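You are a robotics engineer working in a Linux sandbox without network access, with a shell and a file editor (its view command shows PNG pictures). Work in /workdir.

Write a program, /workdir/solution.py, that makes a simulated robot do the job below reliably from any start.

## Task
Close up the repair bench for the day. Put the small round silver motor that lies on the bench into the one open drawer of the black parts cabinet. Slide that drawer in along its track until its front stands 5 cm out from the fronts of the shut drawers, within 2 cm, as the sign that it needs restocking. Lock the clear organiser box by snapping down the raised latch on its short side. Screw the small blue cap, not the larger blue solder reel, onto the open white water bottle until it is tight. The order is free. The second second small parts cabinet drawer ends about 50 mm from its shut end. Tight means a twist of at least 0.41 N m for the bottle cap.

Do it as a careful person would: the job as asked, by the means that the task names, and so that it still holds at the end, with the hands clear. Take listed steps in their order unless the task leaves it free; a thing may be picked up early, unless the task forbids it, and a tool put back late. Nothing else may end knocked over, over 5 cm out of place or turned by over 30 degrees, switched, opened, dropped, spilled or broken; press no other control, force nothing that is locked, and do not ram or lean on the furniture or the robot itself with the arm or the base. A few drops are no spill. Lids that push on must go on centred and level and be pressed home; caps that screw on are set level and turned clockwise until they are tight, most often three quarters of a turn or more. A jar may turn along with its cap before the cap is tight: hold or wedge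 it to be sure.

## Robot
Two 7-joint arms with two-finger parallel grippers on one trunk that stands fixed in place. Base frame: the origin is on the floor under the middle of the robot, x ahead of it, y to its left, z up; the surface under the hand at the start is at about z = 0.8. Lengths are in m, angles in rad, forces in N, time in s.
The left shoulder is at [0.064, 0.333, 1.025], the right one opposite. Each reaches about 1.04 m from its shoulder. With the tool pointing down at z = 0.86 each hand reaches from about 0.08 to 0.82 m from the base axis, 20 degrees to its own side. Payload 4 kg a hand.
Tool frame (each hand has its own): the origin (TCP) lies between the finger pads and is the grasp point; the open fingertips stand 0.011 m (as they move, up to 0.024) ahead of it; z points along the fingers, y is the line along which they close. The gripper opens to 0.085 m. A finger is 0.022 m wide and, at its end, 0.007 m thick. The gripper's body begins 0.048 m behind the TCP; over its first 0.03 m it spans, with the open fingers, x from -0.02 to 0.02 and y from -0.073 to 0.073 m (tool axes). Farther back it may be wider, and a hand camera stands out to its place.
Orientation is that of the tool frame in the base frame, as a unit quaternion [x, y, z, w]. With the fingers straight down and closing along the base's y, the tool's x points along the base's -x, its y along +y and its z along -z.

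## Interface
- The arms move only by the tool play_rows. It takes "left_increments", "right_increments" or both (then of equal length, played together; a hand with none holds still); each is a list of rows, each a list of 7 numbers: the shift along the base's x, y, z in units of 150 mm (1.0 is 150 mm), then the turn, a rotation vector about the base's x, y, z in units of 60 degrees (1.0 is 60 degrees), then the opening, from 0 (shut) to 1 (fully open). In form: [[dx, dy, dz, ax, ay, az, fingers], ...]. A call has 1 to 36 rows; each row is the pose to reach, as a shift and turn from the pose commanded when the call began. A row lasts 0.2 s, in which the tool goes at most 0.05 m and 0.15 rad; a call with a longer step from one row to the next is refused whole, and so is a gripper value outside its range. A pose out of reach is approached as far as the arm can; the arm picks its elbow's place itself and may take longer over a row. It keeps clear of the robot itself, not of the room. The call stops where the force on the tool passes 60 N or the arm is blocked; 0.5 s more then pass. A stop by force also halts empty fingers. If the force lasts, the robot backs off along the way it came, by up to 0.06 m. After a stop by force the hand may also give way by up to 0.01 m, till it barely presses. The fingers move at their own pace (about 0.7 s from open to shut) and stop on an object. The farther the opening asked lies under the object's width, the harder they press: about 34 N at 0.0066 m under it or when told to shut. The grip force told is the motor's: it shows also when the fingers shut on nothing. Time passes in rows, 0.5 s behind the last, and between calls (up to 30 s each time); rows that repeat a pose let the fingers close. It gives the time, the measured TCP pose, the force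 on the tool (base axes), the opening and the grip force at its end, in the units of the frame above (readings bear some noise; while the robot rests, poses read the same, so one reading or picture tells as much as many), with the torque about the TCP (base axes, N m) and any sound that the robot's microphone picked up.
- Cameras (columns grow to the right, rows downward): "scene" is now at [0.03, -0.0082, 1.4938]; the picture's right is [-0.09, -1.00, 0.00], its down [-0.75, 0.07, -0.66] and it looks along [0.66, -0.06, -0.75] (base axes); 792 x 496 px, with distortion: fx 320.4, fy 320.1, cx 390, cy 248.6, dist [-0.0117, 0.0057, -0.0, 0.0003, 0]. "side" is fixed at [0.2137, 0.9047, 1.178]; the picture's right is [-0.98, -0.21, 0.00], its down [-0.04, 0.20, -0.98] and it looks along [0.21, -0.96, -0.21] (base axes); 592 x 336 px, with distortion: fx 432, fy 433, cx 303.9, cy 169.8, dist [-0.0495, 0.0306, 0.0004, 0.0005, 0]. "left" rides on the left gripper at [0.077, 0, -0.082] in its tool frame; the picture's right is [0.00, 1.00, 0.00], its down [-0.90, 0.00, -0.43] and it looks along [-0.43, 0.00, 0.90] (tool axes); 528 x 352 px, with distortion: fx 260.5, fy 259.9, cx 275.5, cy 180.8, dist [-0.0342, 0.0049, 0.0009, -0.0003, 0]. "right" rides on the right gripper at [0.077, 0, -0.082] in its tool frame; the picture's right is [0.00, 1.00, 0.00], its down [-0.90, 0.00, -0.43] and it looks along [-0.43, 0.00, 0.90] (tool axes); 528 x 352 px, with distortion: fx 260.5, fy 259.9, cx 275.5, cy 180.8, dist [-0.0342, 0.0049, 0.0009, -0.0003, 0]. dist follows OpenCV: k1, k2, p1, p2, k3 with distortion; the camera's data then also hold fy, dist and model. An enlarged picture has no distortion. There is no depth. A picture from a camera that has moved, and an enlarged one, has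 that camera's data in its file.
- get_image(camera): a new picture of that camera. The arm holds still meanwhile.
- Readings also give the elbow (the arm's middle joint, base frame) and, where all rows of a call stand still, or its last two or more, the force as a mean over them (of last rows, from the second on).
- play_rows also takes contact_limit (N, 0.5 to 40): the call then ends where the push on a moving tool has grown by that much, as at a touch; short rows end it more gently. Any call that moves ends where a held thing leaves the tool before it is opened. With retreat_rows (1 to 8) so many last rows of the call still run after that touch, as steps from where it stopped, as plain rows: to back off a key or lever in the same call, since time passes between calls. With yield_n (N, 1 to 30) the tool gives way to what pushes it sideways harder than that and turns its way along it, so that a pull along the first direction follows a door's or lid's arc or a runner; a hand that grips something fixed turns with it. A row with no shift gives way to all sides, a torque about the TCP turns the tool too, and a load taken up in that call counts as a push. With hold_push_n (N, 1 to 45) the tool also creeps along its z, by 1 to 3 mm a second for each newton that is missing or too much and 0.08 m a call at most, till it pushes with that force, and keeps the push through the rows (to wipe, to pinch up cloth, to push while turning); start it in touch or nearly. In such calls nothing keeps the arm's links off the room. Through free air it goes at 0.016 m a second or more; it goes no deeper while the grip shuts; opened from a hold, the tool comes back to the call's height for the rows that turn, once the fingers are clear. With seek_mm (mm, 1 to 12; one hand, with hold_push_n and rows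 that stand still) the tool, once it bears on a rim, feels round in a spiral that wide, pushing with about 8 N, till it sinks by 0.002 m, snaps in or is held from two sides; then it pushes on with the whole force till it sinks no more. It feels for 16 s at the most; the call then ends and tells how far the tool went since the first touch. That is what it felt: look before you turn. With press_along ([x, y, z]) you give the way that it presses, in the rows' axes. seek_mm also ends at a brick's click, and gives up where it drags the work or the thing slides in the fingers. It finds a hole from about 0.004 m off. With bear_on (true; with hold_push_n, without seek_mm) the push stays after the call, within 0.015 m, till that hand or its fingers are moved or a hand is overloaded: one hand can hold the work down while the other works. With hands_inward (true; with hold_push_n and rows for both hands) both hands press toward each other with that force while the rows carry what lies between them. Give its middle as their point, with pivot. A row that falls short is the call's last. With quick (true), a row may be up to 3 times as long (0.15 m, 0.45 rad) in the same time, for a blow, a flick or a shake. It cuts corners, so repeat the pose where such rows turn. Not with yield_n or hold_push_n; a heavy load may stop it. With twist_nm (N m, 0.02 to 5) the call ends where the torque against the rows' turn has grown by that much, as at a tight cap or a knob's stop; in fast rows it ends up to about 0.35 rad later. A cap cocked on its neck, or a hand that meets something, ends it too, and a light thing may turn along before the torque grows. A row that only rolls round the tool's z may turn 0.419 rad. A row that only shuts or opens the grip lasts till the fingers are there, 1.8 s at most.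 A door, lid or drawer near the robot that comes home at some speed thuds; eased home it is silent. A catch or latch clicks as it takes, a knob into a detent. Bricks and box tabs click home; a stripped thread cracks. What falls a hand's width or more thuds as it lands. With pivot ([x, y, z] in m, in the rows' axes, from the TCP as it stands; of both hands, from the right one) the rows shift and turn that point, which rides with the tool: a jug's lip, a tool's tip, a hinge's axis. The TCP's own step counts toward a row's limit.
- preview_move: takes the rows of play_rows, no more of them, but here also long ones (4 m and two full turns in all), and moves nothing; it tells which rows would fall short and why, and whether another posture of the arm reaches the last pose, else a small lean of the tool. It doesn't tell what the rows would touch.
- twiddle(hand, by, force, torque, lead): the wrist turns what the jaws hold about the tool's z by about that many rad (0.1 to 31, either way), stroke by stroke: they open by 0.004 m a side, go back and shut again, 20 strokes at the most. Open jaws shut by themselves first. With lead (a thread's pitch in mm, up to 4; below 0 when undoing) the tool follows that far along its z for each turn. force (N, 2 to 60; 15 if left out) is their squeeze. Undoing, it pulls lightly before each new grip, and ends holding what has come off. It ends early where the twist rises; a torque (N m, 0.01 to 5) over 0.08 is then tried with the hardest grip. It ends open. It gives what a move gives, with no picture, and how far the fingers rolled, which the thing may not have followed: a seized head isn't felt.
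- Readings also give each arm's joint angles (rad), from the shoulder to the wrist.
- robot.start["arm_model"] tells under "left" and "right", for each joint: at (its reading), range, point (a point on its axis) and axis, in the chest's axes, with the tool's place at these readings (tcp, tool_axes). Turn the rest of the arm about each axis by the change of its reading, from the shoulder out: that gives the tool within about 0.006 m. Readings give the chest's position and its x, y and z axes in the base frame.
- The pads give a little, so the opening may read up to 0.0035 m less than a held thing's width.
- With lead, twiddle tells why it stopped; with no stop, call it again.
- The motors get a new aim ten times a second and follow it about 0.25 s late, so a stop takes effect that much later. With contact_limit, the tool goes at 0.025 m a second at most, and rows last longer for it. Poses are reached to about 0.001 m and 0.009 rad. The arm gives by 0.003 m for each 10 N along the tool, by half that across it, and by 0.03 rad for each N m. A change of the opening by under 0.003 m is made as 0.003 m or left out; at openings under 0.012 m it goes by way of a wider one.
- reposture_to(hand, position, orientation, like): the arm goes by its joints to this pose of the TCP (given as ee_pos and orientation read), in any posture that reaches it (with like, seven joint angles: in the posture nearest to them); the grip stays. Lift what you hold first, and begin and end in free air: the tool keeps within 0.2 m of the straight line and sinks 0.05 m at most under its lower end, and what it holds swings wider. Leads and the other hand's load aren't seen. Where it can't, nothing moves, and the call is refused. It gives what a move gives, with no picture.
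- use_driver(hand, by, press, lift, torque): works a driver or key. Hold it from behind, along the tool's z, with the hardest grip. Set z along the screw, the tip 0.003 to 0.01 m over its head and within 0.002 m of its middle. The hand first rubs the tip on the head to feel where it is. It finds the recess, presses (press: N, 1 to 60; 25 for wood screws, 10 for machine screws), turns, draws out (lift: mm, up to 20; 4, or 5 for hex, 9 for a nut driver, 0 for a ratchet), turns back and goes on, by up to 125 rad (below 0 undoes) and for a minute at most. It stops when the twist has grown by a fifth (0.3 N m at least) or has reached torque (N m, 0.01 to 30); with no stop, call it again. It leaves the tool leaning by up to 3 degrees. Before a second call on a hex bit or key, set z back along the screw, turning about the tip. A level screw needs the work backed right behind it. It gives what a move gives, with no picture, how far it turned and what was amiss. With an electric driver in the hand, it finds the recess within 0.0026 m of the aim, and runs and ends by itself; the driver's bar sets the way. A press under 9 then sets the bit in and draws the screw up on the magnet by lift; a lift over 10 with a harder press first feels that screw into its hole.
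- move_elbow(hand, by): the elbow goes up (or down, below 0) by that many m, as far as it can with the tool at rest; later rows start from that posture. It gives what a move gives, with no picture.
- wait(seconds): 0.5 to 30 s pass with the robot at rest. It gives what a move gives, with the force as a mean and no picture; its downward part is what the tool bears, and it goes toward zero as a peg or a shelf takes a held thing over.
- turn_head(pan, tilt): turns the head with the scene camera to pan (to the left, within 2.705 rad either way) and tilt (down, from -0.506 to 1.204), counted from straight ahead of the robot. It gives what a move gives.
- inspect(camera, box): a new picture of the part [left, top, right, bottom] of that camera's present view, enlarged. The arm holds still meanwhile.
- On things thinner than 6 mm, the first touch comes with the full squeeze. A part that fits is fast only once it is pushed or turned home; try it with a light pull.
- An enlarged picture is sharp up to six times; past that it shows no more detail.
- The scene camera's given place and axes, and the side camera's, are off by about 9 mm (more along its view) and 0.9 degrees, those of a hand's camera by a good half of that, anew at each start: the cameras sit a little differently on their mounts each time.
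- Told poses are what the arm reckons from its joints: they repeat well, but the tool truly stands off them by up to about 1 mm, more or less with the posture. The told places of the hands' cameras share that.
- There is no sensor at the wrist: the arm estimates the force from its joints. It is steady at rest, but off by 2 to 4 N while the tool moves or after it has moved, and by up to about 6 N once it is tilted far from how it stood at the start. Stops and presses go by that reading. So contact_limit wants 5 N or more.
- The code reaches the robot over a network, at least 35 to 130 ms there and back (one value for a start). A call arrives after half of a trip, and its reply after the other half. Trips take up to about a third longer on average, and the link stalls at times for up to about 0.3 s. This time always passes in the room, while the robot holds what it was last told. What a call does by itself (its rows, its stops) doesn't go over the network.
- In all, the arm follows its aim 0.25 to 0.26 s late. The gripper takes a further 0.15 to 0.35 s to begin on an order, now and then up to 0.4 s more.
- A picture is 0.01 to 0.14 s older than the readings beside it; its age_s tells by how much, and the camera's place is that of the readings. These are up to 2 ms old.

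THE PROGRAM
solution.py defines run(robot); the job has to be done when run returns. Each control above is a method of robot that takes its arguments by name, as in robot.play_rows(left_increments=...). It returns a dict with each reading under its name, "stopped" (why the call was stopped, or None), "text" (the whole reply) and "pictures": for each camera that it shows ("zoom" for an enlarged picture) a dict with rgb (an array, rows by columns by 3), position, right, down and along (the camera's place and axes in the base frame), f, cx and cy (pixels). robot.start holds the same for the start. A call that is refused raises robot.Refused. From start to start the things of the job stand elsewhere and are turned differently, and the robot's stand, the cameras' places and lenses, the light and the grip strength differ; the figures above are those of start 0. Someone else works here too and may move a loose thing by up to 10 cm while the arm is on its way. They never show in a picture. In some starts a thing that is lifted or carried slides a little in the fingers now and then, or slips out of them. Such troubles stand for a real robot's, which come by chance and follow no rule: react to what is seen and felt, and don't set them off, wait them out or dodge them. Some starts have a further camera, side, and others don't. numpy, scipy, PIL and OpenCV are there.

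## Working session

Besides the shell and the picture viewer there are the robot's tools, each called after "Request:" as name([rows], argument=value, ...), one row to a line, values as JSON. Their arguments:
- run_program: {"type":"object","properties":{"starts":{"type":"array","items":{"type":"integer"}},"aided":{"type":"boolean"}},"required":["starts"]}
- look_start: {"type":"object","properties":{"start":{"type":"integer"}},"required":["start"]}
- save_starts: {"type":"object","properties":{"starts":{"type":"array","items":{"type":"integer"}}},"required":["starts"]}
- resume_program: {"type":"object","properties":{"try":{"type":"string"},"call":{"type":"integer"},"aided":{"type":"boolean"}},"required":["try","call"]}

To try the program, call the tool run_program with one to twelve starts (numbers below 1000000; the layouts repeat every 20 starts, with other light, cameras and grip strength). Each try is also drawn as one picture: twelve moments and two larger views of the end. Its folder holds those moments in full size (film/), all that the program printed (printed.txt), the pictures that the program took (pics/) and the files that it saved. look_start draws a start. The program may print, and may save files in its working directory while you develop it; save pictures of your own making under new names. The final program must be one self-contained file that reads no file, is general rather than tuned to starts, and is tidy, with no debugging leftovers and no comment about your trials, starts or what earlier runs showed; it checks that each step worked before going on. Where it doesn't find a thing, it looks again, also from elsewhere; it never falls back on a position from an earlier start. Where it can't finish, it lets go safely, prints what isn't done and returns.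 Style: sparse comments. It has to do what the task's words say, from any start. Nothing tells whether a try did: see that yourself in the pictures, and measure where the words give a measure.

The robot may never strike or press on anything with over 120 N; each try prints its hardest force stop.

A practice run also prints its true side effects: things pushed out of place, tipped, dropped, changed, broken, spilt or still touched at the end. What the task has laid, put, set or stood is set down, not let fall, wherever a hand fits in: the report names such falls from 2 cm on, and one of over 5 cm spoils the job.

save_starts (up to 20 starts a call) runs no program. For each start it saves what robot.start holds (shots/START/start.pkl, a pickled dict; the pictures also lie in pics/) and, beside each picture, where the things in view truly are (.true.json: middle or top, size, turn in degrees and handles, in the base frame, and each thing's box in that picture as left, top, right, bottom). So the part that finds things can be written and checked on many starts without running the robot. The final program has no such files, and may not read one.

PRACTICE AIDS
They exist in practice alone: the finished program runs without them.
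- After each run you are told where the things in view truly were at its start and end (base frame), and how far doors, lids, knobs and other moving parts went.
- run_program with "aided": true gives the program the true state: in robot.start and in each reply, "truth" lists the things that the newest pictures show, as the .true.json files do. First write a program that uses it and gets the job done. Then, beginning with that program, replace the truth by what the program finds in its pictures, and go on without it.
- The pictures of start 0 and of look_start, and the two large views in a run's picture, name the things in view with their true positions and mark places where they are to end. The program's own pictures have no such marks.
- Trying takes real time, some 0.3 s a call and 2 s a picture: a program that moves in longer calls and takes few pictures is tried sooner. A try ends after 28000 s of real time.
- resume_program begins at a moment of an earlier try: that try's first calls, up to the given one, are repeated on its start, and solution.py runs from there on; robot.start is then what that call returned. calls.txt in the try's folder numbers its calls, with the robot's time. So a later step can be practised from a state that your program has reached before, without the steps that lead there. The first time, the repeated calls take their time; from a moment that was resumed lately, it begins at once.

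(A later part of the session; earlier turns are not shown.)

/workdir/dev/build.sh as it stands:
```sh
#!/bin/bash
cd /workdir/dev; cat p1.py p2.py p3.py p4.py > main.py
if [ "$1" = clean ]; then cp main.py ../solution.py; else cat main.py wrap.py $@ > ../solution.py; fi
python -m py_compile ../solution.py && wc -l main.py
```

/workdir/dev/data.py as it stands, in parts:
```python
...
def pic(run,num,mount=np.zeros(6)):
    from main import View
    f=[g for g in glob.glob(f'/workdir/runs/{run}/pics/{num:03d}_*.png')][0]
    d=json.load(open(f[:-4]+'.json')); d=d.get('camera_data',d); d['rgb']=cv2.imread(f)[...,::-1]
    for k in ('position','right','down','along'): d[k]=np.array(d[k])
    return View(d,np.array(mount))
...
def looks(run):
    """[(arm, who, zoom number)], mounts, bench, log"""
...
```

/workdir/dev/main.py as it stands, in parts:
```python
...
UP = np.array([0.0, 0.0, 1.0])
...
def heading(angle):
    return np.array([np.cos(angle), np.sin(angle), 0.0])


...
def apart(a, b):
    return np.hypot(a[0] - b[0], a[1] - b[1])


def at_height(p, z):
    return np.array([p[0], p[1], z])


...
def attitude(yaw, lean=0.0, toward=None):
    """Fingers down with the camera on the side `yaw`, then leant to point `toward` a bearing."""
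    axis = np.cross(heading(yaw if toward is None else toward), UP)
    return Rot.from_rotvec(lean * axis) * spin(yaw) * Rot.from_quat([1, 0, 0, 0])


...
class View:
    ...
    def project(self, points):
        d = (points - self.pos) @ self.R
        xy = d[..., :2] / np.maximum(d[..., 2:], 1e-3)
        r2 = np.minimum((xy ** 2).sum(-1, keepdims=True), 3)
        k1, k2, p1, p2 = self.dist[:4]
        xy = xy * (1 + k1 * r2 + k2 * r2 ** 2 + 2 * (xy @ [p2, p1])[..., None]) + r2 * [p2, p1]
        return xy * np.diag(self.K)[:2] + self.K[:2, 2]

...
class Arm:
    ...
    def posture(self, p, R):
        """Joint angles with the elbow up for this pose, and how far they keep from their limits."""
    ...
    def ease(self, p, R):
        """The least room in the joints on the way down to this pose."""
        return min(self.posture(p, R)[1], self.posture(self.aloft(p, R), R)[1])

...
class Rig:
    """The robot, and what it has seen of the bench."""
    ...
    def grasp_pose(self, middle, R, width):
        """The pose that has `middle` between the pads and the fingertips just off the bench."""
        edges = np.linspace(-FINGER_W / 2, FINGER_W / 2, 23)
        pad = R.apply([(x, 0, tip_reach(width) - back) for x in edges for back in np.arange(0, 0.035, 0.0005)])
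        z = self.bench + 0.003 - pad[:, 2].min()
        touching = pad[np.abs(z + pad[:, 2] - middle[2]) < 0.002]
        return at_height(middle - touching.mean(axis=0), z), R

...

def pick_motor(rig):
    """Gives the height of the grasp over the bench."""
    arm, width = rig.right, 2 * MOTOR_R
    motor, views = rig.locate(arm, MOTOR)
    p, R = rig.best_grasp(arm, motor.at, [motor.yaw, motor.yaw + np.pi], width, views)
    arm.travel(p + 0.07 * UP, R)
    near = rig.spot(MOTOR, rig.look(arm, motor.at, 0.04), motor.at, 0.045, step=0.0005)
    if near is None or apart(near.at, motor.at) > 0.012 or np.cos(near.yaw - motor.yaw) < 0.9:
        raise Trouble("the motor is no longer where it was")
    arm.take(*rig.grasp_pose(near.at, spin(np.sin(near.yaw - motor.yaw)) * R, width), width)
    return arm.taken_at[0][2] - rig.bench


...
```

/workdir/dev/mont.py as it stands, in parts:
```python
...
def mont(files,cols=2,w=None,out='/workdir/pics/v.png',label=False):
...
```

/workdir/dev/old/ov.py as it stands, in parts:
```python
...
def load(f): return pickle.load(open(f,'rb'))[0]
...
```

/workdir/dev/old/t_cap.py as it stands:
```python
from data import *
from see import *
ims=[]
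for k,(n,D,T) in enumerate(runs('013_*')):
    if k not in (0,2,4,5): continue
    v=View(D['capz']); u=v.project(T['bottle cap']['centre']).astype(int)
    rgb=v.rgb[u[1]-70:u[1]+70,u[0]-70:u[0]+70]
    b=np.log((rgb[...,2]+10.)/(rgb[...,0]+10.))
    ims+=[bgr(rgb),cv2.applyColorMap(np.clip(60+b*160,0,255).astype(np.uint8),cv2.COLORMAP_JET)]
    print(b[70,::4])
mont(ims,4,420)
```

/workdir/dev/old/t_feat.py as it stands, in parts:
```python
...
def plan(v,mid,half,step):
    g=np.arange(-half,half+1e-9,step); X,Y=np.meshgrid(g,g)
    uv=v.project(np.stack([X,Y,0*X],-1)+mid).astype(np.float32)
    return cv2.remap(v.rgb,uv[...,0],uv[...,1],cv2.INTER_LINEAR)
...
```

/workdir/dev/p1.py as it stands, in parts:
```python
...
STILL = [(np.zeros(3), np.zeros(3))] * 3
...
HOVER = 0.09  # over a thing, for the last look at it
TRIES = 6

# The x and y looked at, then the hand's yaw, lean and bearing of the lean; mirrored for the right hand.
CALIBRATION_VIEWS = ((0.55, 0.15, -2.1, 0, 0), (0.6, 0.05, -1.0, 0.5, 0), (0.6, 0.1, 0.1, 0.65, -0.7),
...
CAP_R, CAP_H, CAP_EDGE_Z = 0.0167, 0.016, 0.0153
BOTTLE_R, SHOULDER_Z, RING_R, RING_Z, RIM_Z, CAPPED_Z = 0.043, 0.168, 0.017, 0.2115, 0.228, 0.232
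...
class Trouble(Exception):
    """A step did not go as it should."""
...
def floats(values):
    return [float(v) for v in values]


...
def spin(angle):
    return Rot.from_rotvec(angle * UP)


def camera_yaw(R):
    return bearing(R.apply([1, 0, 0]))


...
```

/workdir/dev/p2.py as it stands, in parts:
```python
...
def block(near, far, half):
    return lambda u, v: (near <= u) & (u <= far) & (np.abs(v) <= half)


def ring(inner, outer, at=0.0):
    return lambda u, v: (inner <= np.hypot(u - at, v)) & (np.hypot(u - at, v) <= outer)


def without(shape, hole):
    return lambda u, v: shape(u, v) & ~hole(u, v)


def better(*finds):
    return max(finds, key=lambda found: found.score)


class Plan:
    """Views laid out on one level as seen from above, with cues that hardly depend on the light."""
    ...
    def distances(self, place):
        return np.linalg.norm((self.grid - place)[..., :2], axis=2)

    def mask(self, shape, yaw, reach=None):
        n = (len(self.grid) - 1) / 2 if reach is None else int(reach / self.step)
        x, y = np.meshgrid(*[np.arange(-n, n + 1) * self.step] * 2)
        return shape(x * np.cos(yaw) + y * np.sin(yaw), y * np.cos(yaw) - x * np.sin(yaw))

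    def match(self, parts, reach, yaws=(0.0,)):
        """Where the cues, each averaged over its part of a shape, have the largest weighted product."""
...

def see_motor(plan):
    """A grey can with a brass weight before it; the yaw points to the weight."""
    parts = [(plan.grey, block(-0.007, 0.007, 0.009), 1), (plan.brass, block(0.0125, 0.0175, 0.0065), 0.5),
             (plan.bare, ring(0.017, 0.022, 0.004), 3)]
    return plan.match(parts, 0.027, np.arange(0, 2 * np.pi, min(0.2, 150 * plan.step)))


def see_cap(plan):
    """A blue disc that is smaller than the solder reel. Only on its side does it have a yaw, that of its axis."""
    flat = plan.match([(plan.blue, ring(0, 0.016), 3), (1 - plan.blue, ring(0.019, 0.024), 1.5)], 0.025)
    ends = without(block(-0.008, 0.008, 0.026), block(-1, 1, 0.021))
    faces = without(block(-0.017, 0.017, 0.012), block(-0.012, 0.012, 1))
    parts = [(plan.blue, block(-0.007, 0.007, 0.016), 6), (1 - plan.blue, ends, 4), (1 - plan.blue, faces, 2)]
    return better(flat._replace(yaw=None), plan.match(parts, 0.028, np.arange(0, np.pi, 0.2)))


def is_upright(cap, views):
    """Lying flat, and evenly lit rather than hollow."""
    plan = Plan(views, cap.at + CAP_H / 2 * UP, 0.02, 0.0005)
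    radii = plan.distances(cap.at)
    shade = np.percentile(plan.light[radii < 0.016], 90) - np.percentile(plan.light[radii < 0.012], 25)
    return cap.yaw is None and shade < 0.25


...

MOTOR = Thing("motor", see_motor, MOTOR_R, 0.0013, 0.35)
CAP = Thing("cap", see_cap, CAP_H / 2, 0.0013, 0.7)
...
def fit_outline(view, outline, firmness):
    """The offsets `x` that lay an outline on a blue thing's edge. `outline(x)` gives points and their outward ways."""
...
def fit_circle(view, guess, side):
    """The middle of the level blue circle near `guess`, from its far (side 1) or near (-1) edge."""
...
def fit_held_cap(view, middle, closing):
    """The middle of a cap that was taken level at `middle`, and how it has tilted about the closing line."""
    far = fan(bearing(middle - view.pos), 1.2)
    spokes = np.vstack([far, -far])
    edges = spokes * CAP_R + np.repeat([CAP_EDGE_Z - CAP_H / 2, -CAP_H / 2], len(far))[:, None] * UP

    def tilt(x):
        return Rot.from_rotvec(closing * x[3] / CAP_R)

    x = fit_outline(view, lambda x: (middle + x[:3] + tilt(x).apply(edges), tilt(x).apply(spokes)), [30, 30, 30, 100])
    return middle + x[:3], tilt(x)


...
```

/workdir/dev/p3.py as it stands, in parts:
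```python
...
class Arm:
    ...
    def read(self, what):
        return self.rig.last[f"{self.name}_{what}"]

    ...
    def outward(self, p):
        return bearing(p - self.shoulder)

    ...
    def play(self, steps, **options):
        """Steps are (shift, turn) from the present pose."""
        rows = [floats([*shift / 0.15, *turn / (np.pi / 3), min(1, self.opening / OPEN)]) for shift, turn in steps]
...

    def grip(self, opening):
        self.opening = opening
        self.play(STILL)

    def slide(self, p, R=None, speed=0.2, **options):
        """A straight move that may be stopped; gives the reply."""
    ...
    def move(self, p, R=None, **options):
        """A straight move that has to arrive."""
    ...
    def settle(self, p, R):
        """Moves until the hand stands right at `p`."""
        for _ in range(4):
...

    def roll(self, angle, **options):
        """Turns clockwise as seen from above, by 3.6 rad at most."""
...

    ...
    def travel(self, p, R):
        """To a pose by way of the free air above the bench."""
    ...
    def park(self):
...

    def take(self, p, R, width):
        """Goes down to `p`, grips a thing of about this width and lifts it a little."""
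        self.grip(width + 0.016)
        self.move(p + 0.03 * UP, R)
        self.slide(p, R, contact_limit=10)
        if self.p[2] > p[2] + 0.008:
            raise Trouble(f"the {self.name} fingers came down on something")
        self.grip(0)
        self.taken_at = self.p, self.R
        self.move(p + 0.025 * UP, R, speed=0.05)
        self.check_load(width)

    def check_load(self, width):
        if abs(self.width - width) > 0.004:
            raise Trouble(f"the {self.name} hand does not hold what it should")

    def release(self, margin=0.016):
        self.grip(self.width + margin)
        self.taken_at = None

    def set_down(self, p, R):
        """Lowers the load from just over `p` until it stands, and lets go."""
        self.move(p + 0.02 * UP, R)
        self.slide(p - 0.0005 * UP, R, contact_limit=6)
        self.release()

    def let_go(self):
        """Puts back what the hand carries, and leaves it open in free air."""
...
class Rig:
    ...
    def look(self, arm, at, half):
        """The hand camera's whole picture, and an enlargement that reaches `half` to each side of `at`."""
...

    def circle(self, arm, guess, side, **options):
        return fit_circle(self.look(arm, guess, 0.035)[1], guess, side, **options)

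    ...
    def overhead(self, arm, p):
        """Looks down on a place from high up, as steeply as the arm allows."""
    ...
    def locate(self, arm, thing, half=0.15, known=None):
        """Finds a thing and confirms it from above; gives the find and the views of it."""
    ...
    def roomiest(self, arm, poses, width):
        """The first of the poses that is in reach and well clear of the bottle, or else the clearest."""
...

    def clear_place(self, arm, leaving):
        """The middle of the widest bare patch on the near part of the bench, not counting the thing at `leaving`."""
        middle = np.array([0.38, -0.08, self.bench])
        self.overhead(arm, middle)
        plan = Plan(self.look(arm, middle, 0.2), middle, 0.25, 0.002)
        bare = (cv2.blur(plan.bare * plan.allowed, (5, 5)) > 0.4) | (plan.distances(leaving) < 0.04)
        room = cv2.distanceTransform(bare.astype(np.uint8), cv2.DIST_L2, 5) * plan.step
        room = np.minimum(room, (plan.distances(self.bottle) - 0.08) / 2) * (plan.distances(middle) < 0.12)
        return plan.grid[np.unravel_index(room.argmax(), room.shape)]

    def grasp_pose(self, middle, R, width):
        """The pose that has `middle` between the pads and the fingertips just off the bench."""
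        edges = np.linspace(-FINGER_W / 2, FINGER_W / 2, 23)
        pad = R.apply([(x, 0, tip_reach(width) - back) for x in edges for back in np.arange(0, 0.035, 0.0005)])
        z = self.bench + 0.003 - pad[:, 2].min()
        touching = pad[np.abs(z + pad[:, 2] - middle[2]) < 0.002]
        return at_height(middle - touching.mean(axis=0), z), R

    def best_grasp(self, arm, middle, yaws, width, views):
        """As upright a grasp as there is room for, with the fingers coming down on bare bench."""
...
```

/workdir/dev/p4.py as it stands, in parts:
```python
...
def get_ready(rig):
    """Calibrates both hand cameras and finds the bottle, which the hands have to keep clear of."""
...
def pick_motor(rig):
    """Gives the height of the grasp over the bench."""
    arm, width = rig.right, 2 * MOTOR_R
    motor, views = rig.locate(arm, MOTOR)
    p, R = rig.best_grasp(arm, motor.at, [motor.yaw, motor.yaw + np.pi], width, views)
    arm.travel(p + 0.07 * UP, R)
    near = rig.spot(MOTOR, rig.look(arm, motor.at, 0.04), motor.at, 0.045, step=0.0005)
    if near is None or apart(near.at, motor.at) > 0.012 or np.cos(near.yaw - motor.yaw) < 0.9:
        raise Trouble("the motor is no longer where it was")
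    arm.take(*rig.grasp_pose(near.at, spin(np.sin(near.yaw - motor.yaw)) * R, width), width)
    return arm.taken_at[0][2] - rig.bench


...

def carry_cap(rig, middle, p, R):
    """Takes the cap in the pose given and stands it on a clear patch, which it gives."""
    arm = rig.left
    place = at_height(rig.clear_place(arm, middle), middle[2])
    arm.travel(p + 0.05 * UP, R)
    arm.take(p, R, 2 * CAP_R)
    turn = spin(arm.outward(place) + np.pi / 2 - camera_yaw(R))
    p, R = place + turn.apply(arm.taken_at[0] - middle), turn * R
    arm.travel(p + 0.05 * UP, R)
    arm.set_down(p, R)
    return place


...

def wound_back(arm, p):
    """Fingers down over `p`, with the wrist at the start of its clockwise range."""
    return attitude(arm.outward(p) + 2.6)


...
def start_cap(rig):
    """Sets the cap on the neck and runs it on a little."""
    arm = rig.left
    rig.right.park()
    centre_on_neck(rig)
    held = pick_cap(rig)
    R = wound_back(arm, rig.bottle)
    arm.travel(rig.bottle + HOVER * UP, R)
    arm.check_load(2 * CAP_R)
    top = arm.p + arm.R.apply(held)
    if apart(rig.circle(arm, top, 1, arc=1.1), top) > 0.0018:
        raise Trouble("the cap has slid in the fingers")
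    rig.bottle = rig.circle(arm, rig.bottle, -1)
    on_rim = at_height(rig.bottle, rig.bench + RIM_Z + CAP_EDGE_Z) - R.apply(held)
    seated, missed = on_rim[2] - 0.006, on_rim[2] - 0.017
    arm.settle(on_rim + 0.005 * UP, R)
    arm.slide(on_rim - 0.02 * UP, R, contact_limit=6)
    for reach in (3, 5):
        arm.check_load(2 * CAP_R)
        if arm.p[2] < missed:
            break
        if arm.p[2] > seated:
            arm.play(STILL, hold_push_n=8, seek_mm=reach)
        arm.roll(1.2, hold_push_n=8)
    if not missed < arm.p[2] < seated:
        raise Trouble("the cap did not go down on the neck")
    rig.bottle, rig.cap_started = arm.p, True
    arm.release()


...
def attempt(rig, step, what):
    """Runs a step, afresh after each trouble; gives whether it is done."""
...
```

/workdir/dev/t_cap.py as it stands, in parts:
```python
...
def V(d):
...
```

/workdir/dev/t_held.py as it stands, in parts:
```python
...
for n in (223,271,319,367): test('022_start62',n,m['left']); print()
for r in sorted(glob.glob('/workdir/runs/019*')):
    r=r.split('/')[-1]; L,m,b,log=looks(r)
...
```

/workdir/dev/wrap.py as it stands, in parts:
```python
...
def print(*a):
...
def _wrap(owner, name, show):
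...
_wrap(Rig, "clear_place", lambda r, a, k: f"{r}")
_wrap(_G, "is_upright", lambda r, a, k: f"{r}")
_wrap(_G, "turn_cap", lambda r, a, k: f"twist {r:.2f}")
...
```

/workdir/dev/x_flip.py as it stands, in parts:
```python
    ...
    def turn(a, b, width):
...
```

```bash
cd /workdir/dev; grep -h "contact_limit': 6" ../runs/018_*/log.txt | cut -c1-170 | tail -8; grep -h -i "mass\|weigh" ../shots/0/pics/*.true.json | head -2 | cut -c1-200
```

```text
   t=192 play_ l {'contact_limit': 6} p=[0.5551 0.2237 1.054 ] w=0.0333 F=[-0.2, -0.7, 2.0] Tz=0.12 q7=-2.58  stopped in row 1 (left hand): the force on the tool changed 
   t=197 play_ l {'contact_limit': 6} p=[0.5553 0.226  1.0453] w=0.0333 F=[-1.3, -0.4, -0.4] Tz=0.13 q7=-2.571  stopped in row 1 (left hand): the force on the tool change
   t=188 play_ l {'contact_limit': 6} p=[0.4912 0.1558 1.046 ] w=0.0333 F=[0.7, -0.5, 3.8] Tz=-0.03 q7=-2.581  
   t=190 play_ l {'contact_limit': 6} p=[0.4907 0.156  1.0465] w=0.0333 F=[-0.9, 0.6, -0.6] Tz=-0.05 q7=-2.581  stopped in row 1 (left hand): the force on the tool change
   t=189 play_ l {'contact_limit': 6} p=[0.2752 0.3325 1.054 ] w=0.0336 F=[0.0, 2.0, 3.6] Tz=0.05 q7=-2.573  stopped in row 1 (left hand): the force on the tool changed b
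   t=208 play_ l {'contact_limit': 6} p=[0.2764 0.3319 1.0453] w=0.0336 F=[-0.5, -0.7, 2.0] Tz=-0.08 q7=-2.592  stopped in row 1 (left hand): the force on the tool change
```

```bash
cd /workdir/dev; cat > t_flip.py <<'E'
from main import *
import pickle
class Rb: start=pickle.load(open('/workdir/shots/0/start.pkl','rb'))
rig=Rig(Rb); arm=rig.right
np.set_printoptions(precision=2,suppress=True,linewidth=170)
for x in (0.3,0.34,0.38,0.42):
 for y in (-0.22,-0.15,-0.08,0.0):
  s=''
  for yaw in (1.6,1.8,2.0,2.2):
    c=np.array([x,y,0.808])
    p,R=rig.grasp_pose(c,attitude(yaw,0.95),0.033); half=Rot.from_rotvec(np.pi/2*(heading(yaw)-UP)/2**.5)
    e=min(arm.ease(p,R),arm.posture(p+0.05*UP,half*R)[1],arm.ease(p,half*half*R))
    w=p-R.apply([0,0,0.31]); s+=' | %.1f: %.2f q7 %.1f w(%.2f %.2f)'%(yaw,e,arm.posture(p,R)[0][6],*w[:2])
  print(x,y,s)
E
timeout 200 python t_flip.py; python - <<'E'
import json,glob
for s in range(20):
    T={}
    for f in glob.glob(f'/workdir/shots/{s}/**/*.true.json',recursive=True):
        d=json.load(open(f)); d=d if isinstance(d,list) else d.get('things',d)
        for t in d: T[t['name']]=t
    t=T.get('spray bottle'); print(t and (t['centre'],t['size']) if s==0 else t and t['centre'][:2],end=' ')
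E
```

```text
0.3 -0.22  | 1.6: -0.05 q7 -3.1 w(0.31 -0.48) | 1.8: 0.00 q7 3.1 w(0.36 -0.48) | 2.0: 0.08 q7 3.0 w(0.41 -0.46) | 2.2: 0.08 q7 2.9 w(0.45 -0.43)
0.3 -0.15  | 1.6: -0.10 q7 -3.0 w(0.31 -0.41) | 1.8: -0.06 q7 3.1 w(0.36 -0.41) | 2.0: 0.06 q7 3.0 w(0.41 -0.39) | 2.2: 0.14 q7 2.9 w(0.45 -0.36)
0.3 -0.08  | 1.6: -0.12 q7 -2.9 w(0.31 -0.34) | 1.8: -0.08 q7 -3.1 w(0.36 -0.34) | 2.0: 0.07 q7 3.0 w(0.41 -0.32) | 2.2: 0.17 q7 2.9 w(0.45 -0.29)
0.3 0.0  | 1.6: -0.04 q7 -3.0 w(0.31 -0.26) | 1.8: -0.06 q7 3.1 w(0.36 -0.26) | 2.0: 0.12 q7 2.9 w(0.41 -0.24) | 2.2: 0.25 q7 2.8 w(0.45 -0.21)
0.34 -0.22  | 1.6: -0.01 q7 3.1 w(0.35 -0.48) | 1.8: 0.10 q7 3.0 w(0.40 -0.48) | 2.0: 0.15 q7 2.9 w(0.45 -0.46) | 2.2: 0.06 q7 2.9 w(0.49 -0.43)
0.34 -0.15  | 1.6: -0.08 q7 -3.1 w(0.35 -0.41) | 1.8: 0.06 q7 3.0 w(0.40 -0.41) | 2.0: 0.16 q7 2.9 w(0.45 -0.39) | 2.2: 0.16 q7 2.8 w(0.49 -0.36)
0.34 -0.08  | 1.6: -0.04 q7 -3.1 w(0.35 -0.34) | 1.8: 0.05 q7 3.0 w(0.40 -0.34) | 2.0: 0.18 q7 2.9 w(0.45 -0.32) | 2.2: 0.26 q7 2.8 w(0.49 -0.29)
0.34 0.0  | 1.6: -0.07 q7 -3.1 w(0.35 -0.26) | 1.8: 0.08 q7 3.0 w(0.40 -0.26) | 2.0: 0.24 q7 2.8 w(0.45 -0.24) | 2.2: 0.34 q7 2.7 w(0.49 -0.21)
0.38 -0.22  | 1.6: 0.10 q7 3.0 w(0.39 -0.48) | 1.8: 0.19 q7 2.9 w(0.44 -0.48) | 2.0: 0.14 q7 2.8 w(0.49 -0.46) | 2.2: 0.03 q7 2.8 w(0.53 -0.43)
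0.38 -0.15  | 1.6: 0.04 q7 3.0 w(0.39 -0.41) | 1.8: 0.17 q7 2.9 w(0.44 -0.41) | 2.0: 0.24 q7 2.8 w(0.49 -0.39) | 2.2: 0.13 q7 2.8 w(0.53 -0.36)
0.38 -0.08  | 1.6: 0.02 q7 3.0 w(0.39 -0.34) | 1.8: 0.17 q7 2.9 w(0.44 -0.34) | 2.0: 0.28 q7 2.8 w(0.49 -0.32) | 2.2: 0.22 q7 2.7 w(0.53 -0.29)
0.38 0.0  | 1.6: 0.04 q7 3.0 w(0.39 -0.26) | 1.8: 0.21 q7 2.8 w(0.44 -0.26) | 2.0: 0.34 q7 2.7 w(0.49 -0.24) | 2.2: 0.33 q7 2.6 w(0.53 -0.21)
0.42 -0.22  | 1.6: 0.20 q7 2.9 w(0.43 -0.48) | 1.8: 0.24 q7 2.8 w(0.48 -0.48) | 2.0: 0.11 q7 2.7 w(0.53 -0.46) | 2.2: -0.01 q7 2.7 w(0.57 -0.43)
0.42 -0.15  | 1.6: 0.16 q7 2.9 w(0.43 -0.41) | 1.8: 0.27 q7 2.8 w(0.48 -0.41) | 2.0: 0.22 q7 2.7 w(0.53 -0.39) | 2.2: 0.09 q7 2.7 w(0.57 -0.36)
0.42 -0.08  | 1.6: 0.15 q7 2.9 w(0.43 -0.34) | 1.8: 0.28 q7 2.8 w(0.48 -0.34) | 2.0: 0.33 q7 2.7 w(0.53 -0.32) | 2.2: 0.18 q7 2.6 w(0.57 -0.29)
0.42 0.0  | 1.6: 0.17 q7 2.9 w(0.43 -0.26) | 1.8: 0.33 q7 2.7 w(0.48 -0.26) | 2.0: 0.43 q7 2.6 w(0.53 -0.24) | 2.2: 0.27 q7 2.6 w(0.57 -0.21)
None None None None None None None None None None None None None None None None None None None None 
```

```bash
cd /workdir/dev; cat > t_ms.py <<'E'
from t_cap import *
D=pickle.load(open('/workdir/runs/022_start62/data.pkl','rb')); tr=np.array(D['truth']['centre']); print(D['truth'])
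over=[V(d) for d in D['over']]; near=[V(d) for d in D['near']]; head=[V(d) for d in D['head']]
ims=[]
for vs,step in ((head,0.0013),(over,0.0013),(near[:2],0.0005),(near[2:4],0.0005),(near[4:],0.0005)):
    P=Plan(vs,at_height(tr,0.81),0.045,step); f=see_motor(P); print('%.2f'%f.score,(f.at-tr)*1000,f.yaw)
    P=Plan(vs,at_height(tr,0.81),0.03,0.0002); rgb=np.zeros(P.grid.shape,np.uint8)
    for v in vs: cv2.remap(v.rgb,v.project(P.grid).astype(np.float32),None,cv2.INTER_LINEAR,rgb,cv2.BORDER_TRANSPARENT)
    ims+=[rgb[...,::-1],(np.dstack([P.grey,P.bare,P.brass])*255).astype(np.uint8)]
mont(ims[0::2]+ims[1::2],5,260)
E
timeout 100 python t_ms.py
```

```text
{'name': 'rumble motor', 'centre': [0.47, -0.203, 0.814], 'size': [0.028, 0.02, 0.02], 'yaw': 23.0, 'tilt': 90, 'foot_top_z': [0.8, 0.828]}
0.40 [ -8.6 -11.2  -4. ] 5.654999999999999
0.26 [ 8.3 -3.4 -4. ] 2.7299999999999995
0.33 [ 4.  2. -4.] 4.05
0.42 [ 3. -1. -4.] 3.375
0.44 [ 2. -2. -4.] 2.475
```

View /workdir/pics/v.png

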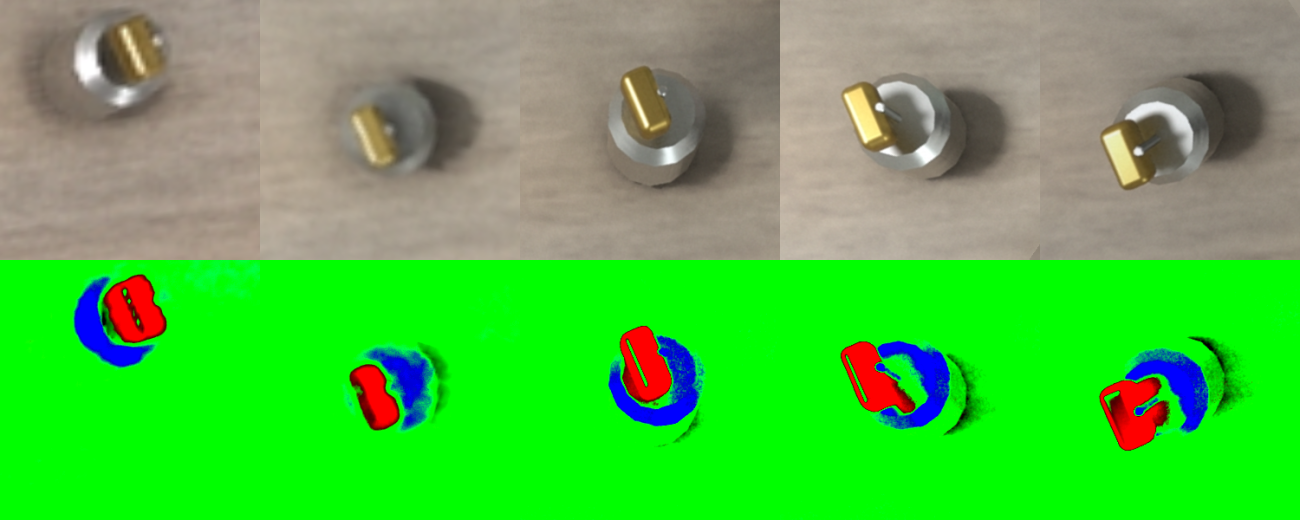

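```bash
cd /workdir/dev; cat > t_ms2.py <<'E'
from t_cap import *
def stand(plan):
    parts=[(plan.grey, without(ring(0,0.0095),block(0,1,1)), 1),(plan.brass, block(0.002,0.007,0.005),1),(plan.bare,ring(0.0125,0.017),6)]
    return plan.match(parts,0.018,np.arange(0,2*np.pi,0.4))
def rep(tag,vs,tr,half,step):
    P=Plan(vs,at_height(tr,0.81),half,step); al=P.allowed; near=P.distances(tr)<0.035; s=''
    for f in (see_motor,stand):
        P.allowed=al&near; a=f(P); P.allowed=al&~near; b=f(P); s+=' | %.2f e%.0f F %.2f'%(a.score,1000*apart(a.at,tr),b.score)
    print(tag,s,flush=True)
D=pickle.load(open('/workdir/runs/022_start62/data.pkl','rb')); tr=np.array(D['truth']['centre'])
near=[V(d) for d in D['near']]
rep('S head',[V(d) for d in D['head']],tr,0.5,0.0013); rep('S over',[V(d) for d in D['over']],tr,0.4,0.0013)
for i in (0,2,4): rep('S near',near[i:i+2],tr,0.045,0.0005)
for r in sorted(glob.glob('/workdir/runs/019*')+glob.glob('/workdir/runs/017*')):
    r=r.split('/')[-1]; L,m,b,log=looks(r)
    at=re.findall(r'spot motor [\d.]+ \[(.*?)\] yaw [\d.]+\n',log)
    if not at: continue
    tr=np.array(at[1].split(),float)
    n=[n for a,w,n in L if a=='right' and w=='locate'][0]; rep(r+' over',[pic(r,n-1,m['right']),pic(r,n,m['right'])],tr,0.4,0.0013)
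    for n in [n for a,w,n in L if w=='pick_motor'][:1]: rep(r+' near',[pic(r,n-1,m['right']),pic(r,n,m['right'])],tr,0.045,0.0005)
E
timeout 400 python t_ms2.py
```

```text
S head  | 0.35 e14 F 0.19 | 0.51 e15 F 0.02
S over  | 0.25 e9 F 0.12 | 0.55 e1 F 0.04
S near  | 0.33 e4 F 0.00 | 0.46 e3 F 0.00
S near  | 0.42 e3 F 0.00 | 0.36 e4 F 0.00
S near  | 0.44 e3 F 0.00 | 0.31 e4 F 0.00
017_start41 over  | 0.68 e1 F 0.18 | 0.14 e9 F 0.02
017_start41 near  | 0.56 e0 F 0.00 | 0.25 e10 F 0.00
017_start42 over  | 0.66 e1 F 0.13 | 0.21 e9 F 0.05
017_start42 near  | 0.61 e3 F 0.00 | 0.08 e12 F 0.00
017_start43 over  | 0.52 e1 F 0.11 | 0.19 e8 F 0.06
017_start43 near  | 0.54 e1 F 0.00 | 0.08 e10 F 0.00
017_start44 over  | 0.69 e1 F 0.13 | 0.13 e9 F 0.03
017_start44 near  | 0.70 e0 F 0.00 | 0.08 e10 F 0.00
017_start45 over  | 0.51 e1 F 0.21 | 0.17 e8 F 0.03
017_start45 near  | 0.72 e3 F 0.00 | 0.06 e8 F 0.00
017_start46 over  | 0.58 e1 F 0.18 | 0.21 e9 F 0.02
017_start46 near  | 0.66 e1 F 0.00 | 0.06 e11 F 0.00
019_start47 over  | 0.43 e1 F 0.12 | 0.10 e9 F 0.06
019_start47 near  | 0.52 e2 F 0.00 | 0.03 e11 F 0.00
019_start48 over  | 0.09 e2 F 0.16 | 0.03 e9 F 0.06
019_start48 near  | 0.66 e1 F 0.00 | 0.08 e11 F 0.00
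019_start49 over  | 0.00 e10 F 0.08 | 0.00 e8 F 0.02
019_start50 over  | 0.68 e1 F 0.12 | 0.15 e8 F 0.02
019_start50 near  | 0.60 e1 F 0.00 | 0.06 e10 F 0.00
019_start51 over  | 0.68 e1 F 0.18 | 0.17 e8 F 0.03
019_start51 near  | 0.59 e1 F 0.00 | 0.05 e10 F 0.00
019_start52 over  | 0.27 e1 F 0.09 | 0.10 e10 F 0.03
019_start53 over  | 0.01 e10 F 0.06 | 0.01 e13 F 0.01
019_start54 over  | 0.51 e1 F 0.12 | 0.28 e9 F 0.04
019_start54 near  | 0.61 e1 F 0.00 | 0.07 e10 F 0.00
```

```bash
cd /workdir/dev; grep -h "spot motor" ../runs/019_start{49,53}/log.txt | cut -c1-70 | head -12; python - <<'E'
def sub(f,a,b):
    s=open(f).read(); assert s.count(a)==1,(f,a,s.count(a)); open(f,'w').write(s.replace(a,b))
def between(f,a,b,new):
    s=open(f).read(); i=s.index(a); j=s.index(b,i); open(f,'w').write(s[:i]+new+s[j:])
between('p2.py','def see_motor','def see_cap(','''def see_motor(plan):
    """A grey can with a brass weight before it, or on top if it stands. The yaw points to the weight."""
    lying = [(plan.grey, block(-0.007, 0.007, 0.009), 1), (plan.brass, block(0.0125, 0.0175, 0.0065), 0.5),
             (plan.bare, ring(0.017, 0.022, 0.004), 3)]
    standing = [(plan.grey, without(ring(0, 0.0095), block(0, 1, 1)), 1), (plan.brass, block(0.002, 0.007, 0.005), 1),
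                (plan.bare, ring(0.0125, 0.017), 6)]
    return better(plan.match(lying, 0.027, np.arange(0, 2 * np.pi, min(0.2, 150 * plan.step))),
                  plan.match(standing, 0.018, np.arange(0, 2 * np.pi, 0.4)))


''')
sub('p2.py','MOTOR_R, 0.0013, 0.35)','MOTOR_R, 0.0013, 0.32)')
sub('p2.py','''    return middle + x[:3], tilt(x)
''','''    return middle + x[:3], x[3] / CAP_R
''')
between('p2.py','''    def tilt(x):''','''    return middle + x[:3]''','''    def outline(x):
        tilt = Rot.from_rotvec(closing * x[3] / CAP_R)
        return middle + x[:3] + tilt.apply(edges), tilt.apply(spokes)

    x = fit_outline(view, outline, [30, 30, 30, 100])
''')
sub('p1.py','TRIES = 6\n','TRIES = 6\nTIPPING_YAW = 1.95  # the way the right hand leans when it has to turn the cap over\n')
sub('p3.py','''    def circle(self, arm, guess, side, **options):
        return fit_circle(self.look(arm, guess, 0.035)[1], guess, side, **options)''','''    def circle(self, arm, guess, side):
        return fit_circle(self.look(arm, guess, 0.035)[1], guess, side)''')
between('p3.py','    def take(','    def check_load','''    def take(self, p, R, width):
        """Goes down to `p` and grips a thing of about this width."""
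        self.grip(width + 0.016)
        self.move(p + 0.03 * UP, R)
        self.slide(p, R, contact_limit=10)
        if self.p[2] > p[2] + 0.008:
            raise Trouble(f"the {self.name} fingers came down on something")
        self.grip(0)
        self.taken_at = self.p, self.R
        self.check_load(width)

    def lift(self):
        self.move(self.p + 0.03 * UP, speed=0.05)

    def is_held_down(self):
        """Takes the push off, and tries a light pull."""
        self.slide(self.p + 0.002 * UP)
        return bool(self.slide(self.p + 0.01 * UP, contact_limit=6)["stopped"])

''')
sub('p3.py','self.slide(p - 0.0005 * UP, R, contact_limit=6)','self.slide(p - 0.002 * UP, R, contact_limit=6)')
between('p3.py','    def clear_place','    def grasp_pose','''    def clear_place(self, arm, leaving):
        """The most open place on a strip before the robot, not counting the thing at `leaving`."""
        middle = np.array([0.355, -0.11, self.bench])
        self.overhead(arm, middle)
        plan = Plan(self.look(arm, middle, 0.2), middle, 0.2, 0.002)
        bare = (cv2.blur(plan.bare * plan.allowed, (5, 5)) > 0.4) | (plan.distances(leaving) < 0.04)
        room = cv2.distanceTransform(bare.astype(np.uint8), cv2.DIST_L2, 5) * plan.step
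        room = np.minimum(room, (plan.distances(self.bottle) - 0.08) / 2) * plan.mask(block(-0.02, 0.02, 0.08), 0)
        return plan.grid[np.unravel_index(room.argmax(), room.shape)]

''')
sub('p4.py','''    if near is None or apart(near.at, motor.at) > 0.012 or np.cos(near.yaw - motor.yaw) < 0.9:
        raise Trouble("the motor is no longer where it was")
    arm.take(*rig.grasp_pose(near.at, spin(np.sin(near.yaw - motor.yaw)) * R, width), width)
''','''    if near is None or apart(near.at, motor.at) > 0.012:
        raise Trouble("the motor is no longer where it was")
    if np.cos(near.yaw - motor.yaw) > 0.9:
        R = spin(near.yaw - motor.yaw) * R
    arm.take(*rig.grasp_pose(near.at, R, width), width)
    arm.lift()
''')
between('p4.py','def carry_cap','def wound_back','''def cap_grasp(rig, cap, views):
    """The cap's middle, and the left hand's pose to take it across its width."""
    arm = rig.left
    if cap.yaw is None:
        middle, yaws = cap.at, arm.outward(cap.at) + np.array(sorted(np.arange(-2.4, 2.5, 0.2), key=lambda a: abs(a - 1)))
    else:
        middle, yaws = at_height(cap.at, rig.bench + CAP_R), [cap.yaw, cap.yaw + np.pi]
    return middle, *rig.best_grasp(arm, middle, yaws, 2 * CAP_R, views)


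def carry_cap(rig, middle, p, R):
    """Moves the cap to an open place, which it gives."""
    arm, width = rig.left, 2 * CAP_R
    place = at_height(rig.clear_place(arm, middle), middle[2])
    turns = [spin(yaw - camera_yaw(R)) for yaw in (TIPPING_YAW - np.pi, TIPPING_YAW)]
    end, end_R = rig.roomiest(arm, [(place + turn.apply(p - middle), turn * R) for turn in turns], width + 0.016)
    arm.travel(p + 0.05 * UP, R)
    arm.take(p, R, width)
    end[2] = arm.p[2]
    arm.lift()
    arm.travel(end + 0.05 * UP, end_R)
    arm.set_down(end, end_R)
    arm.let_go()
    return place


def tip_cap(rig, cap):
    """Tips the cap over by a quarter, with half a turn of the hand about an axis that leans by 45 degrees."""
    arm, width = rig.right, 2 * CAP_R
    yaw = TIPPING_YAW if cap.yaw is None else cap.yaw + np.pi * (np.cos(cap.yaw - TIPPING_YAW) < 0)
    on_side = at_height(cap.at, rig.bench + CAP_R)
    p, R = rig.grasp_pose(cap.at, attitude(yaw, 0.95), width)
    half = Rot.from_rotvec(np.pi / 2 * (heading(yaw) - UP) / np.sqrt(2))
    start, end = (p, R), (on_side + (half * half).apply(p - cap.at), half * half * R)
    arm.travel(cap.at + 0.1 * UP, attitude(yaw))
    if cap.yaw is not None:
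        # Turned round first, so that a second tipping goes on where the first one left off.
        start, end = end, start
        arm.take(*rig.grasp_pose(on_side, attitude(yaw), width), width)
        arm.lift()
        arm.roll(np.pi)
        arm.set_down(arm.taken_at[0], arm.R)
        arm.lift()
    arm.move(start[0] + 0.06 * UP, start[1])
    arm.take(*start, width)
    arm.lift()
    arm.move(cap.at + 0.07 * UP, half * R)
    arm.move(end[0] + 0.04 * UP, end[1])
    arm.set_down(*end)
    arm.lift()
    arm.let_go()


def right_cap(rig, place):
    """Tips the cap at this open place until it stands on its open end."""
    rig.left.park()
    for _ in range(3):
        cap, views = rig.locate(rig.right, CAP, known=place)
        if is_upright(cap, views) or apart(cap.at, place) > 0.04:
            break
        tip_cap(rig, cap)
    rig.right.park()


def ready_cap(rig):
    """Sees to it that the cap stands upright where it can be taken from straight above; gives that grasp."""
    place = None
    for _ in range(3):
        cap, views = rig.locate(rig.left, CAP, known=place)
        middle, p, R = cap_grasp(rig, cap, views)
        upright = is_upright(cap, views)
        if upright and R.apply(UP)[2] < -0.999:
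            return middle, p, R
        place = carry_cap(rig, middle, p, R)
        if not upright:
            right_cap(rig, place)
    raise Trouble("the cap could not be stood upright")


def cap_in_hand(rig, held):
    """Where the cap's middle is seen in the tool's frame, if it is about at `held`."""
    arm = rig.left
    guess = arm.p + arm.R.apply(held)
    middle, tilt = fit_held_cap(rig.look(arm, guess, 0.035)[1], guess, arm.R.apply([0, 1, 0]))
    if abs(tilt) > 0.12 or np.linalg.norm(middle - guess) > 0.01:
        raise Trouble("the cap sits badly in the fingers")
    return arm.R.inv().apply(middle - arm.p)


def pick_cap(rig):
    """Gives the cap's middle in the tool's frame: as it was taken, and as the camera then saw it."""
    arm, width = rig.left, 2 * CAP_R
    middle, p, R = ready_cap(rig)
    arm.travel(p + (HOVER - 0.01) * UP, R)
    middle = at_height(rig.circle(arm, at_height(middle, rig.bench + CAP_EDGE_Z), 1), middle[2])
    arm.take(*rig.grasp_pose(middle, R, width), width)
    held = arm.R.inv().apply(middle - arm.p) * [1, 0, 1]
    seen = cap_in_hand(rig, held)
    arm.lift()
    return held, seen


''')
between('p4.py','    held = pick_cap(rig)','    rig.bottle, rig.cap_started','''    held, seen = pick_cap(rig)
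    R = wound_back(arm, rig.bottle)
    arm.travel(rig.bottle + HOVER * UP, R)
    arm.check_load(2 * CAP_R)
    rig.bottle = rig.circle(arm, rig.bottle, -1)
    held += (cap_in_hand(rig, seen) - seen) * [1, 0, 1]
    on_rim = at_height(rig.bottle, rig.bench + RIM_Z + CAP_H / 2) - R.apply(held)
    seated, missed = on_rim[2] - 0.006, on_rim[2] - 0.017
    arm.settle(on_rim + 0.008 * UP, R)
    arm.slide(on_rim - 0.02 * UP, R, contact_limit=6)
    for reach in (3, 5):
        arm.check_load(2 * CAP_R)
        if arm.p[2] < missed:
            break
        if arm.p[2] > seated:
            arm.play(STILL, hold_push_n=8, seek_mm=reach)
        arm.roll(1.2, hold_push_n=8, pivot=floats(arm.R.apply(held)))
    if not missed < arm.p[2] < seated and not arm.is_held_down():
        raise Trouble("the cap did not go down on the neck")
''')
sub('wrap.py','_wrap(_G, "is_upright"','_wrap(_G, "cap_in_hand", lambda r, a, k: f"{r*1000} moved {(r-a[1])*1000}")\n_wrap(_G, "is_upright"')
E
cat > x_rec.py <<'E'
def run(robot):
    rig = Rig(robot)
    get_ready(rig); rig.right.park()
    cap, views = rig.locate(rig.left, CAP)
    place = carry_cap(rig, *cap_grasp(rig, cap, views)); rig.left.park()
    for _ in range(1 if rig.bottle[1] > 0.1 else 2):
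        tip_cap(rig, rig.locate(rig.right, CAP, known=place)[0])
    attempt(rig, cap_bottle, "cap")
E
./build.sh x_rec.py
```

```text
   spot motor 0.43 [ 0.2412 -0.399   0.8085] yaw 1.56
   spot motor 0.72 [ 0.2381 -0.3969  0.8085] yaw 1.56
   spot motor 0.43 [ 0.2412 -0.399   0.8085] yaw 1.56
   spot motor 0.75 [ 0.2381 -0.3969  0.8085] yaw 1.56
   spot motor 0.43 [ 0.2412 -0.399   0.8085] yaw 1.56
   spot motor 0.75 [ 0.2381 -0.3969  0.8085] yaw 1.56
   spot motor 0.48 [ 0.2724 -0.321   0.8098] yaw 2.92
   spot motor 0.38 [ 0.2771 -0.3176  0.8098] yaw 3.12
   spot motor 0.48 [ 0.2724 -0.321   0.8098] yaw 2.92
   spot motor 0.37 [ 0.2771 -0.3176  0.8098] yaw 3.12
   spot motor 0.48 [ 0.2724 -0.321   0.8098] yaw 2.92
   spot motor 0.38 [ 0.2771 -0.3176  0.8098] yaw 3.12
1185 main.py
```

Request:
run_program(starts=[62,69], aided=true)

```text
start 62: the program ran to its end; ended at 352 s after 192 calls; force stops 0; side effects: none; picture: runs/023_start62/film.png
truly, at the start (base frame, m): rumble motor middle [0.465, -0.201, 0.81], turned 159.0 degrees; second second small parts cabinet drawer inside top [0.837, -0.232, 0.958], turned -90.0 degrees; second second small parts cabinet drawer middle [0.835, -0.232, 0.975], slid to 0.1248 (shut 0.0, open 0.125); organiser latch middle [0.647, 0.365, 0.845], turned to 80.0 degrees (shut 0.0, open 80.0); water bottle middle [0.413, 0.336, 0.914], turned 168.0 degrees; bottle cap middle [0.37, 0.01, 0.808], turned -90.0 degrees
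truly, at the end (base frame, m): rumble motor middle [0.465, -0.201, 0.81], turned 159.0 degrees; second second small parts cabinet drawer inside top [0.837, -0.232, 0.958], turned -90.0 degrees; second second small parts cabinet drawer middle [0.835, -0.232, 0.975], slid to 0.1248 (shut 0.0, open 0.125); organiser latch middle [0.647, 0.365, 0.845], turned to 80.0 degrees (shut 0.0, open 80.0); water bottle middle [0.407, 0.338, 0.914], turned 152.0 degrees; bottle cap middle [0.407, 0.338, 1.023], turned -127.0 degrees; spray bottle trigger middle [0.665, -0.388, 1.025], turned to -0.0 degrees (shut 0.0, open 20.0); flex film bag middle [0.609, 0.532, 0.841], its own corners [[0.584, 0.569, 0.842], [0.588, 0.492, 0.837], [0.627, 0.502, 0.842], [0.636, 0.566, 0.841]], 100% lying open; compartment divider middle [0.59, 0.557, 0.821], turned -90.0 degrees; flex film bag middle [0.616, 0.523, 0.84], its own corners [[0.581, 0.574, 0.841], [0.584, 0.477, 0.835], [0.648, 0.474, 0.841], [0.652, 0.567, 0.837]], 100% lying open; direction pad middle [0.577, 0.602, 0.806], turned -90.0 degrees; direction pad middle [0.594, 0.576, 0.806], turned -65.0 degrees; organiser lid middle [0.637, 0.497, 0.849], turned to -0.0 degrees (shut 0.0, open 185.0); compartment divider middle [0.59, 0.441, 0.821], turned -90.0 degrees; repair ticket middle [0.55, -0.43, 0.8], turned -90.0 degrees; spray bottle middle [0.665, -0.425, 0.935], turned -90.0 degrees
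truly, parts that move: second second small parts cabinet drawer slides from 0 (shut) to 125 (open) mm: 124.8 at the start, 124.8 to 124.8 on the way, 124.8 at the end; organiser latch turns from 0 (shut) to 80 (open) degrees: 80 at the start, 80 to 80 on the way, 80 at the end; spray bottle trigger turns from 0 (shut) to 20 (open) degrees: -0 at the start, -0 to -0 on the way, -0 at the end; organiser lid turns from 0 (shut) to 185 (open) degrees: -0 at the start, -0 to -0 on the way, -0 at the end

start 69: the program crashed; ended at 236 s after 122 calls; force stops 0; side effects: none; picture: runs/023_start69/film.png
truly, at the start (base frame, m): rumble motor middle [0.239, -0.392, 0.81], turned 90.0 degrees; second second small parts cabinet drawer inside top [0.737, -0.281, 0.958], turned -90.0 degrees; second second small parts cabinet drawer middle [0.735, -0.281, 0.975], slid to 0.1248 (shut 0.0, open 0.125); organiser latch middle [0.547, 0.315, 0.845], turned to 80.0 degrees (shut 0.0, open 80.0); water bottle middle [0.378, 0.007, 0.914], turned 110.0 degrees; spray bottle trigger middle [0.565, -0.438, 1.025], turned to -0.0 degrees (shut 0.0, open 20.0); bottle cap middle [0.27, -0.04, 0.808], turned -90.0 degrees; rear cover middle [0.48, -0.23, 0.808], turned -101.0 degrees; circuit board middle [0.48, 0.04, 0.809], turned -82.0 degrees; circuit board middle [0.48, -0.09, 0.809], turned -90.0 degrees; tested stamp middle [0.45, -0.385, 0.838], turned 0.0 degrees
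truly, at the end (base frame, m): rumble motor middle [0.239, -0.392, 0.81], turned 90.0 degrees; second second small parts cabinet drawer inside top [0.737, -0.281, 0.958], turned -90.0 degrees; second second small parts cabinet drawer middle [0.735, -0.281, 0.975], slid to 0.1248 (shut 0.0, open 0.125); organiser latch middle [0.547, 0.315, 0.845], turned to 80.0 degrees (shut 0.0, open 80.0); water bottle middle [0.378, 0.007, 0.914], turned 110.0 degrees; bottle cap middle [0.272, -0.211, 0.809], turned 35.0 degrees; rear cover middle [0.48, -0.23, 0.808], turned -101.0 degrees; circuit board middle [0.48, -0.09, 0.809], turned -90.0 degrees; cleaning brush middle [0.51, -0.32, 0.808], turned 0.0 degrees; tested stamp middle [0.45, -0.385, 0.838], turned 0.0 degrees; rear cover middle [0.59, -0.23, 0.808], turned -90.0 degrees; solder reel middle [0.6, -0.13, 0.812], turned -90.0 degrees; circuit board middle [0.48, 0.04, 0.809], turned -82.0 degrees; repair ticket middle [0.45, -0.48, 0.8], turned -90.0 degrees; flex film bag middle [0.509, 0.482, 0.841], its own corners [[0.484, 0.52, 0.842], [0.488, 0.442, 0.837], [0.527, 0.452, 0.842], [0.536, 0.516, 0.841]], 100% lying open; compartment divider middle [0.489, 0.507, 0.821], turned -90.0 degrees
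truly, parts that move: second second small parts cabinet drawer slides from 0 (shut) to 125 (open) mm: 124.8 at the start, 124.8 to 124.8 on the way, 124.8 at the end; organiser latch turns from 0 (shut) to 80 (open) degrees: 80 at the start, 80 to 80 on the way, 80 at the end; spray bottle trigger turns from 0 (shut) to 20 (open) degrees: -0 at the start, -0 to -0 on the way, -0 at the end; organiser lid turns from 0 (shut) to 185 (open) degrees: -0 at the start, -0 to -0 on the way, -0 at the end; top second small parts cabinet drawer slides from 0 (shut) to 125 (open) mm: 0 at the start, 0 to 0 on the way, 0 at the end; top left small parts cabinet drawer slides from 0 (shut) to 125 (open) mm: 0 at the start, 0 to 0 on the way, 0 at the end; top third small parts cabinet drawer slides from 0 (shut) to 125 (open) mm: 0 at the start, 0 to 0 on the way, 0 at the end
Traceback (most recent call last):
  File "solution.py", line 1259, in run
    tip_cap(rig, rig.locate(rig.right, CAP, known=place)[0])
    ~~~~~~~^^^^^^^^^^^^^^^^^^^^^^^^^^^^^^^^^^^^^^^^^^^^^^^^^
  File "solution.py", line 991, in tip_cap
    arm.move(end[0] + 0.04 * UP, end[1])
    ~~~~~~~~^^^^^^^^^^^^^^^^^^^^^^^^^^^^
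  File "solution.py", line 542, in move
    raise Trouble(f"the {self.name} hand was stopped on its way")
<run_path>.Trouble: the right hand was stopped on its way
```

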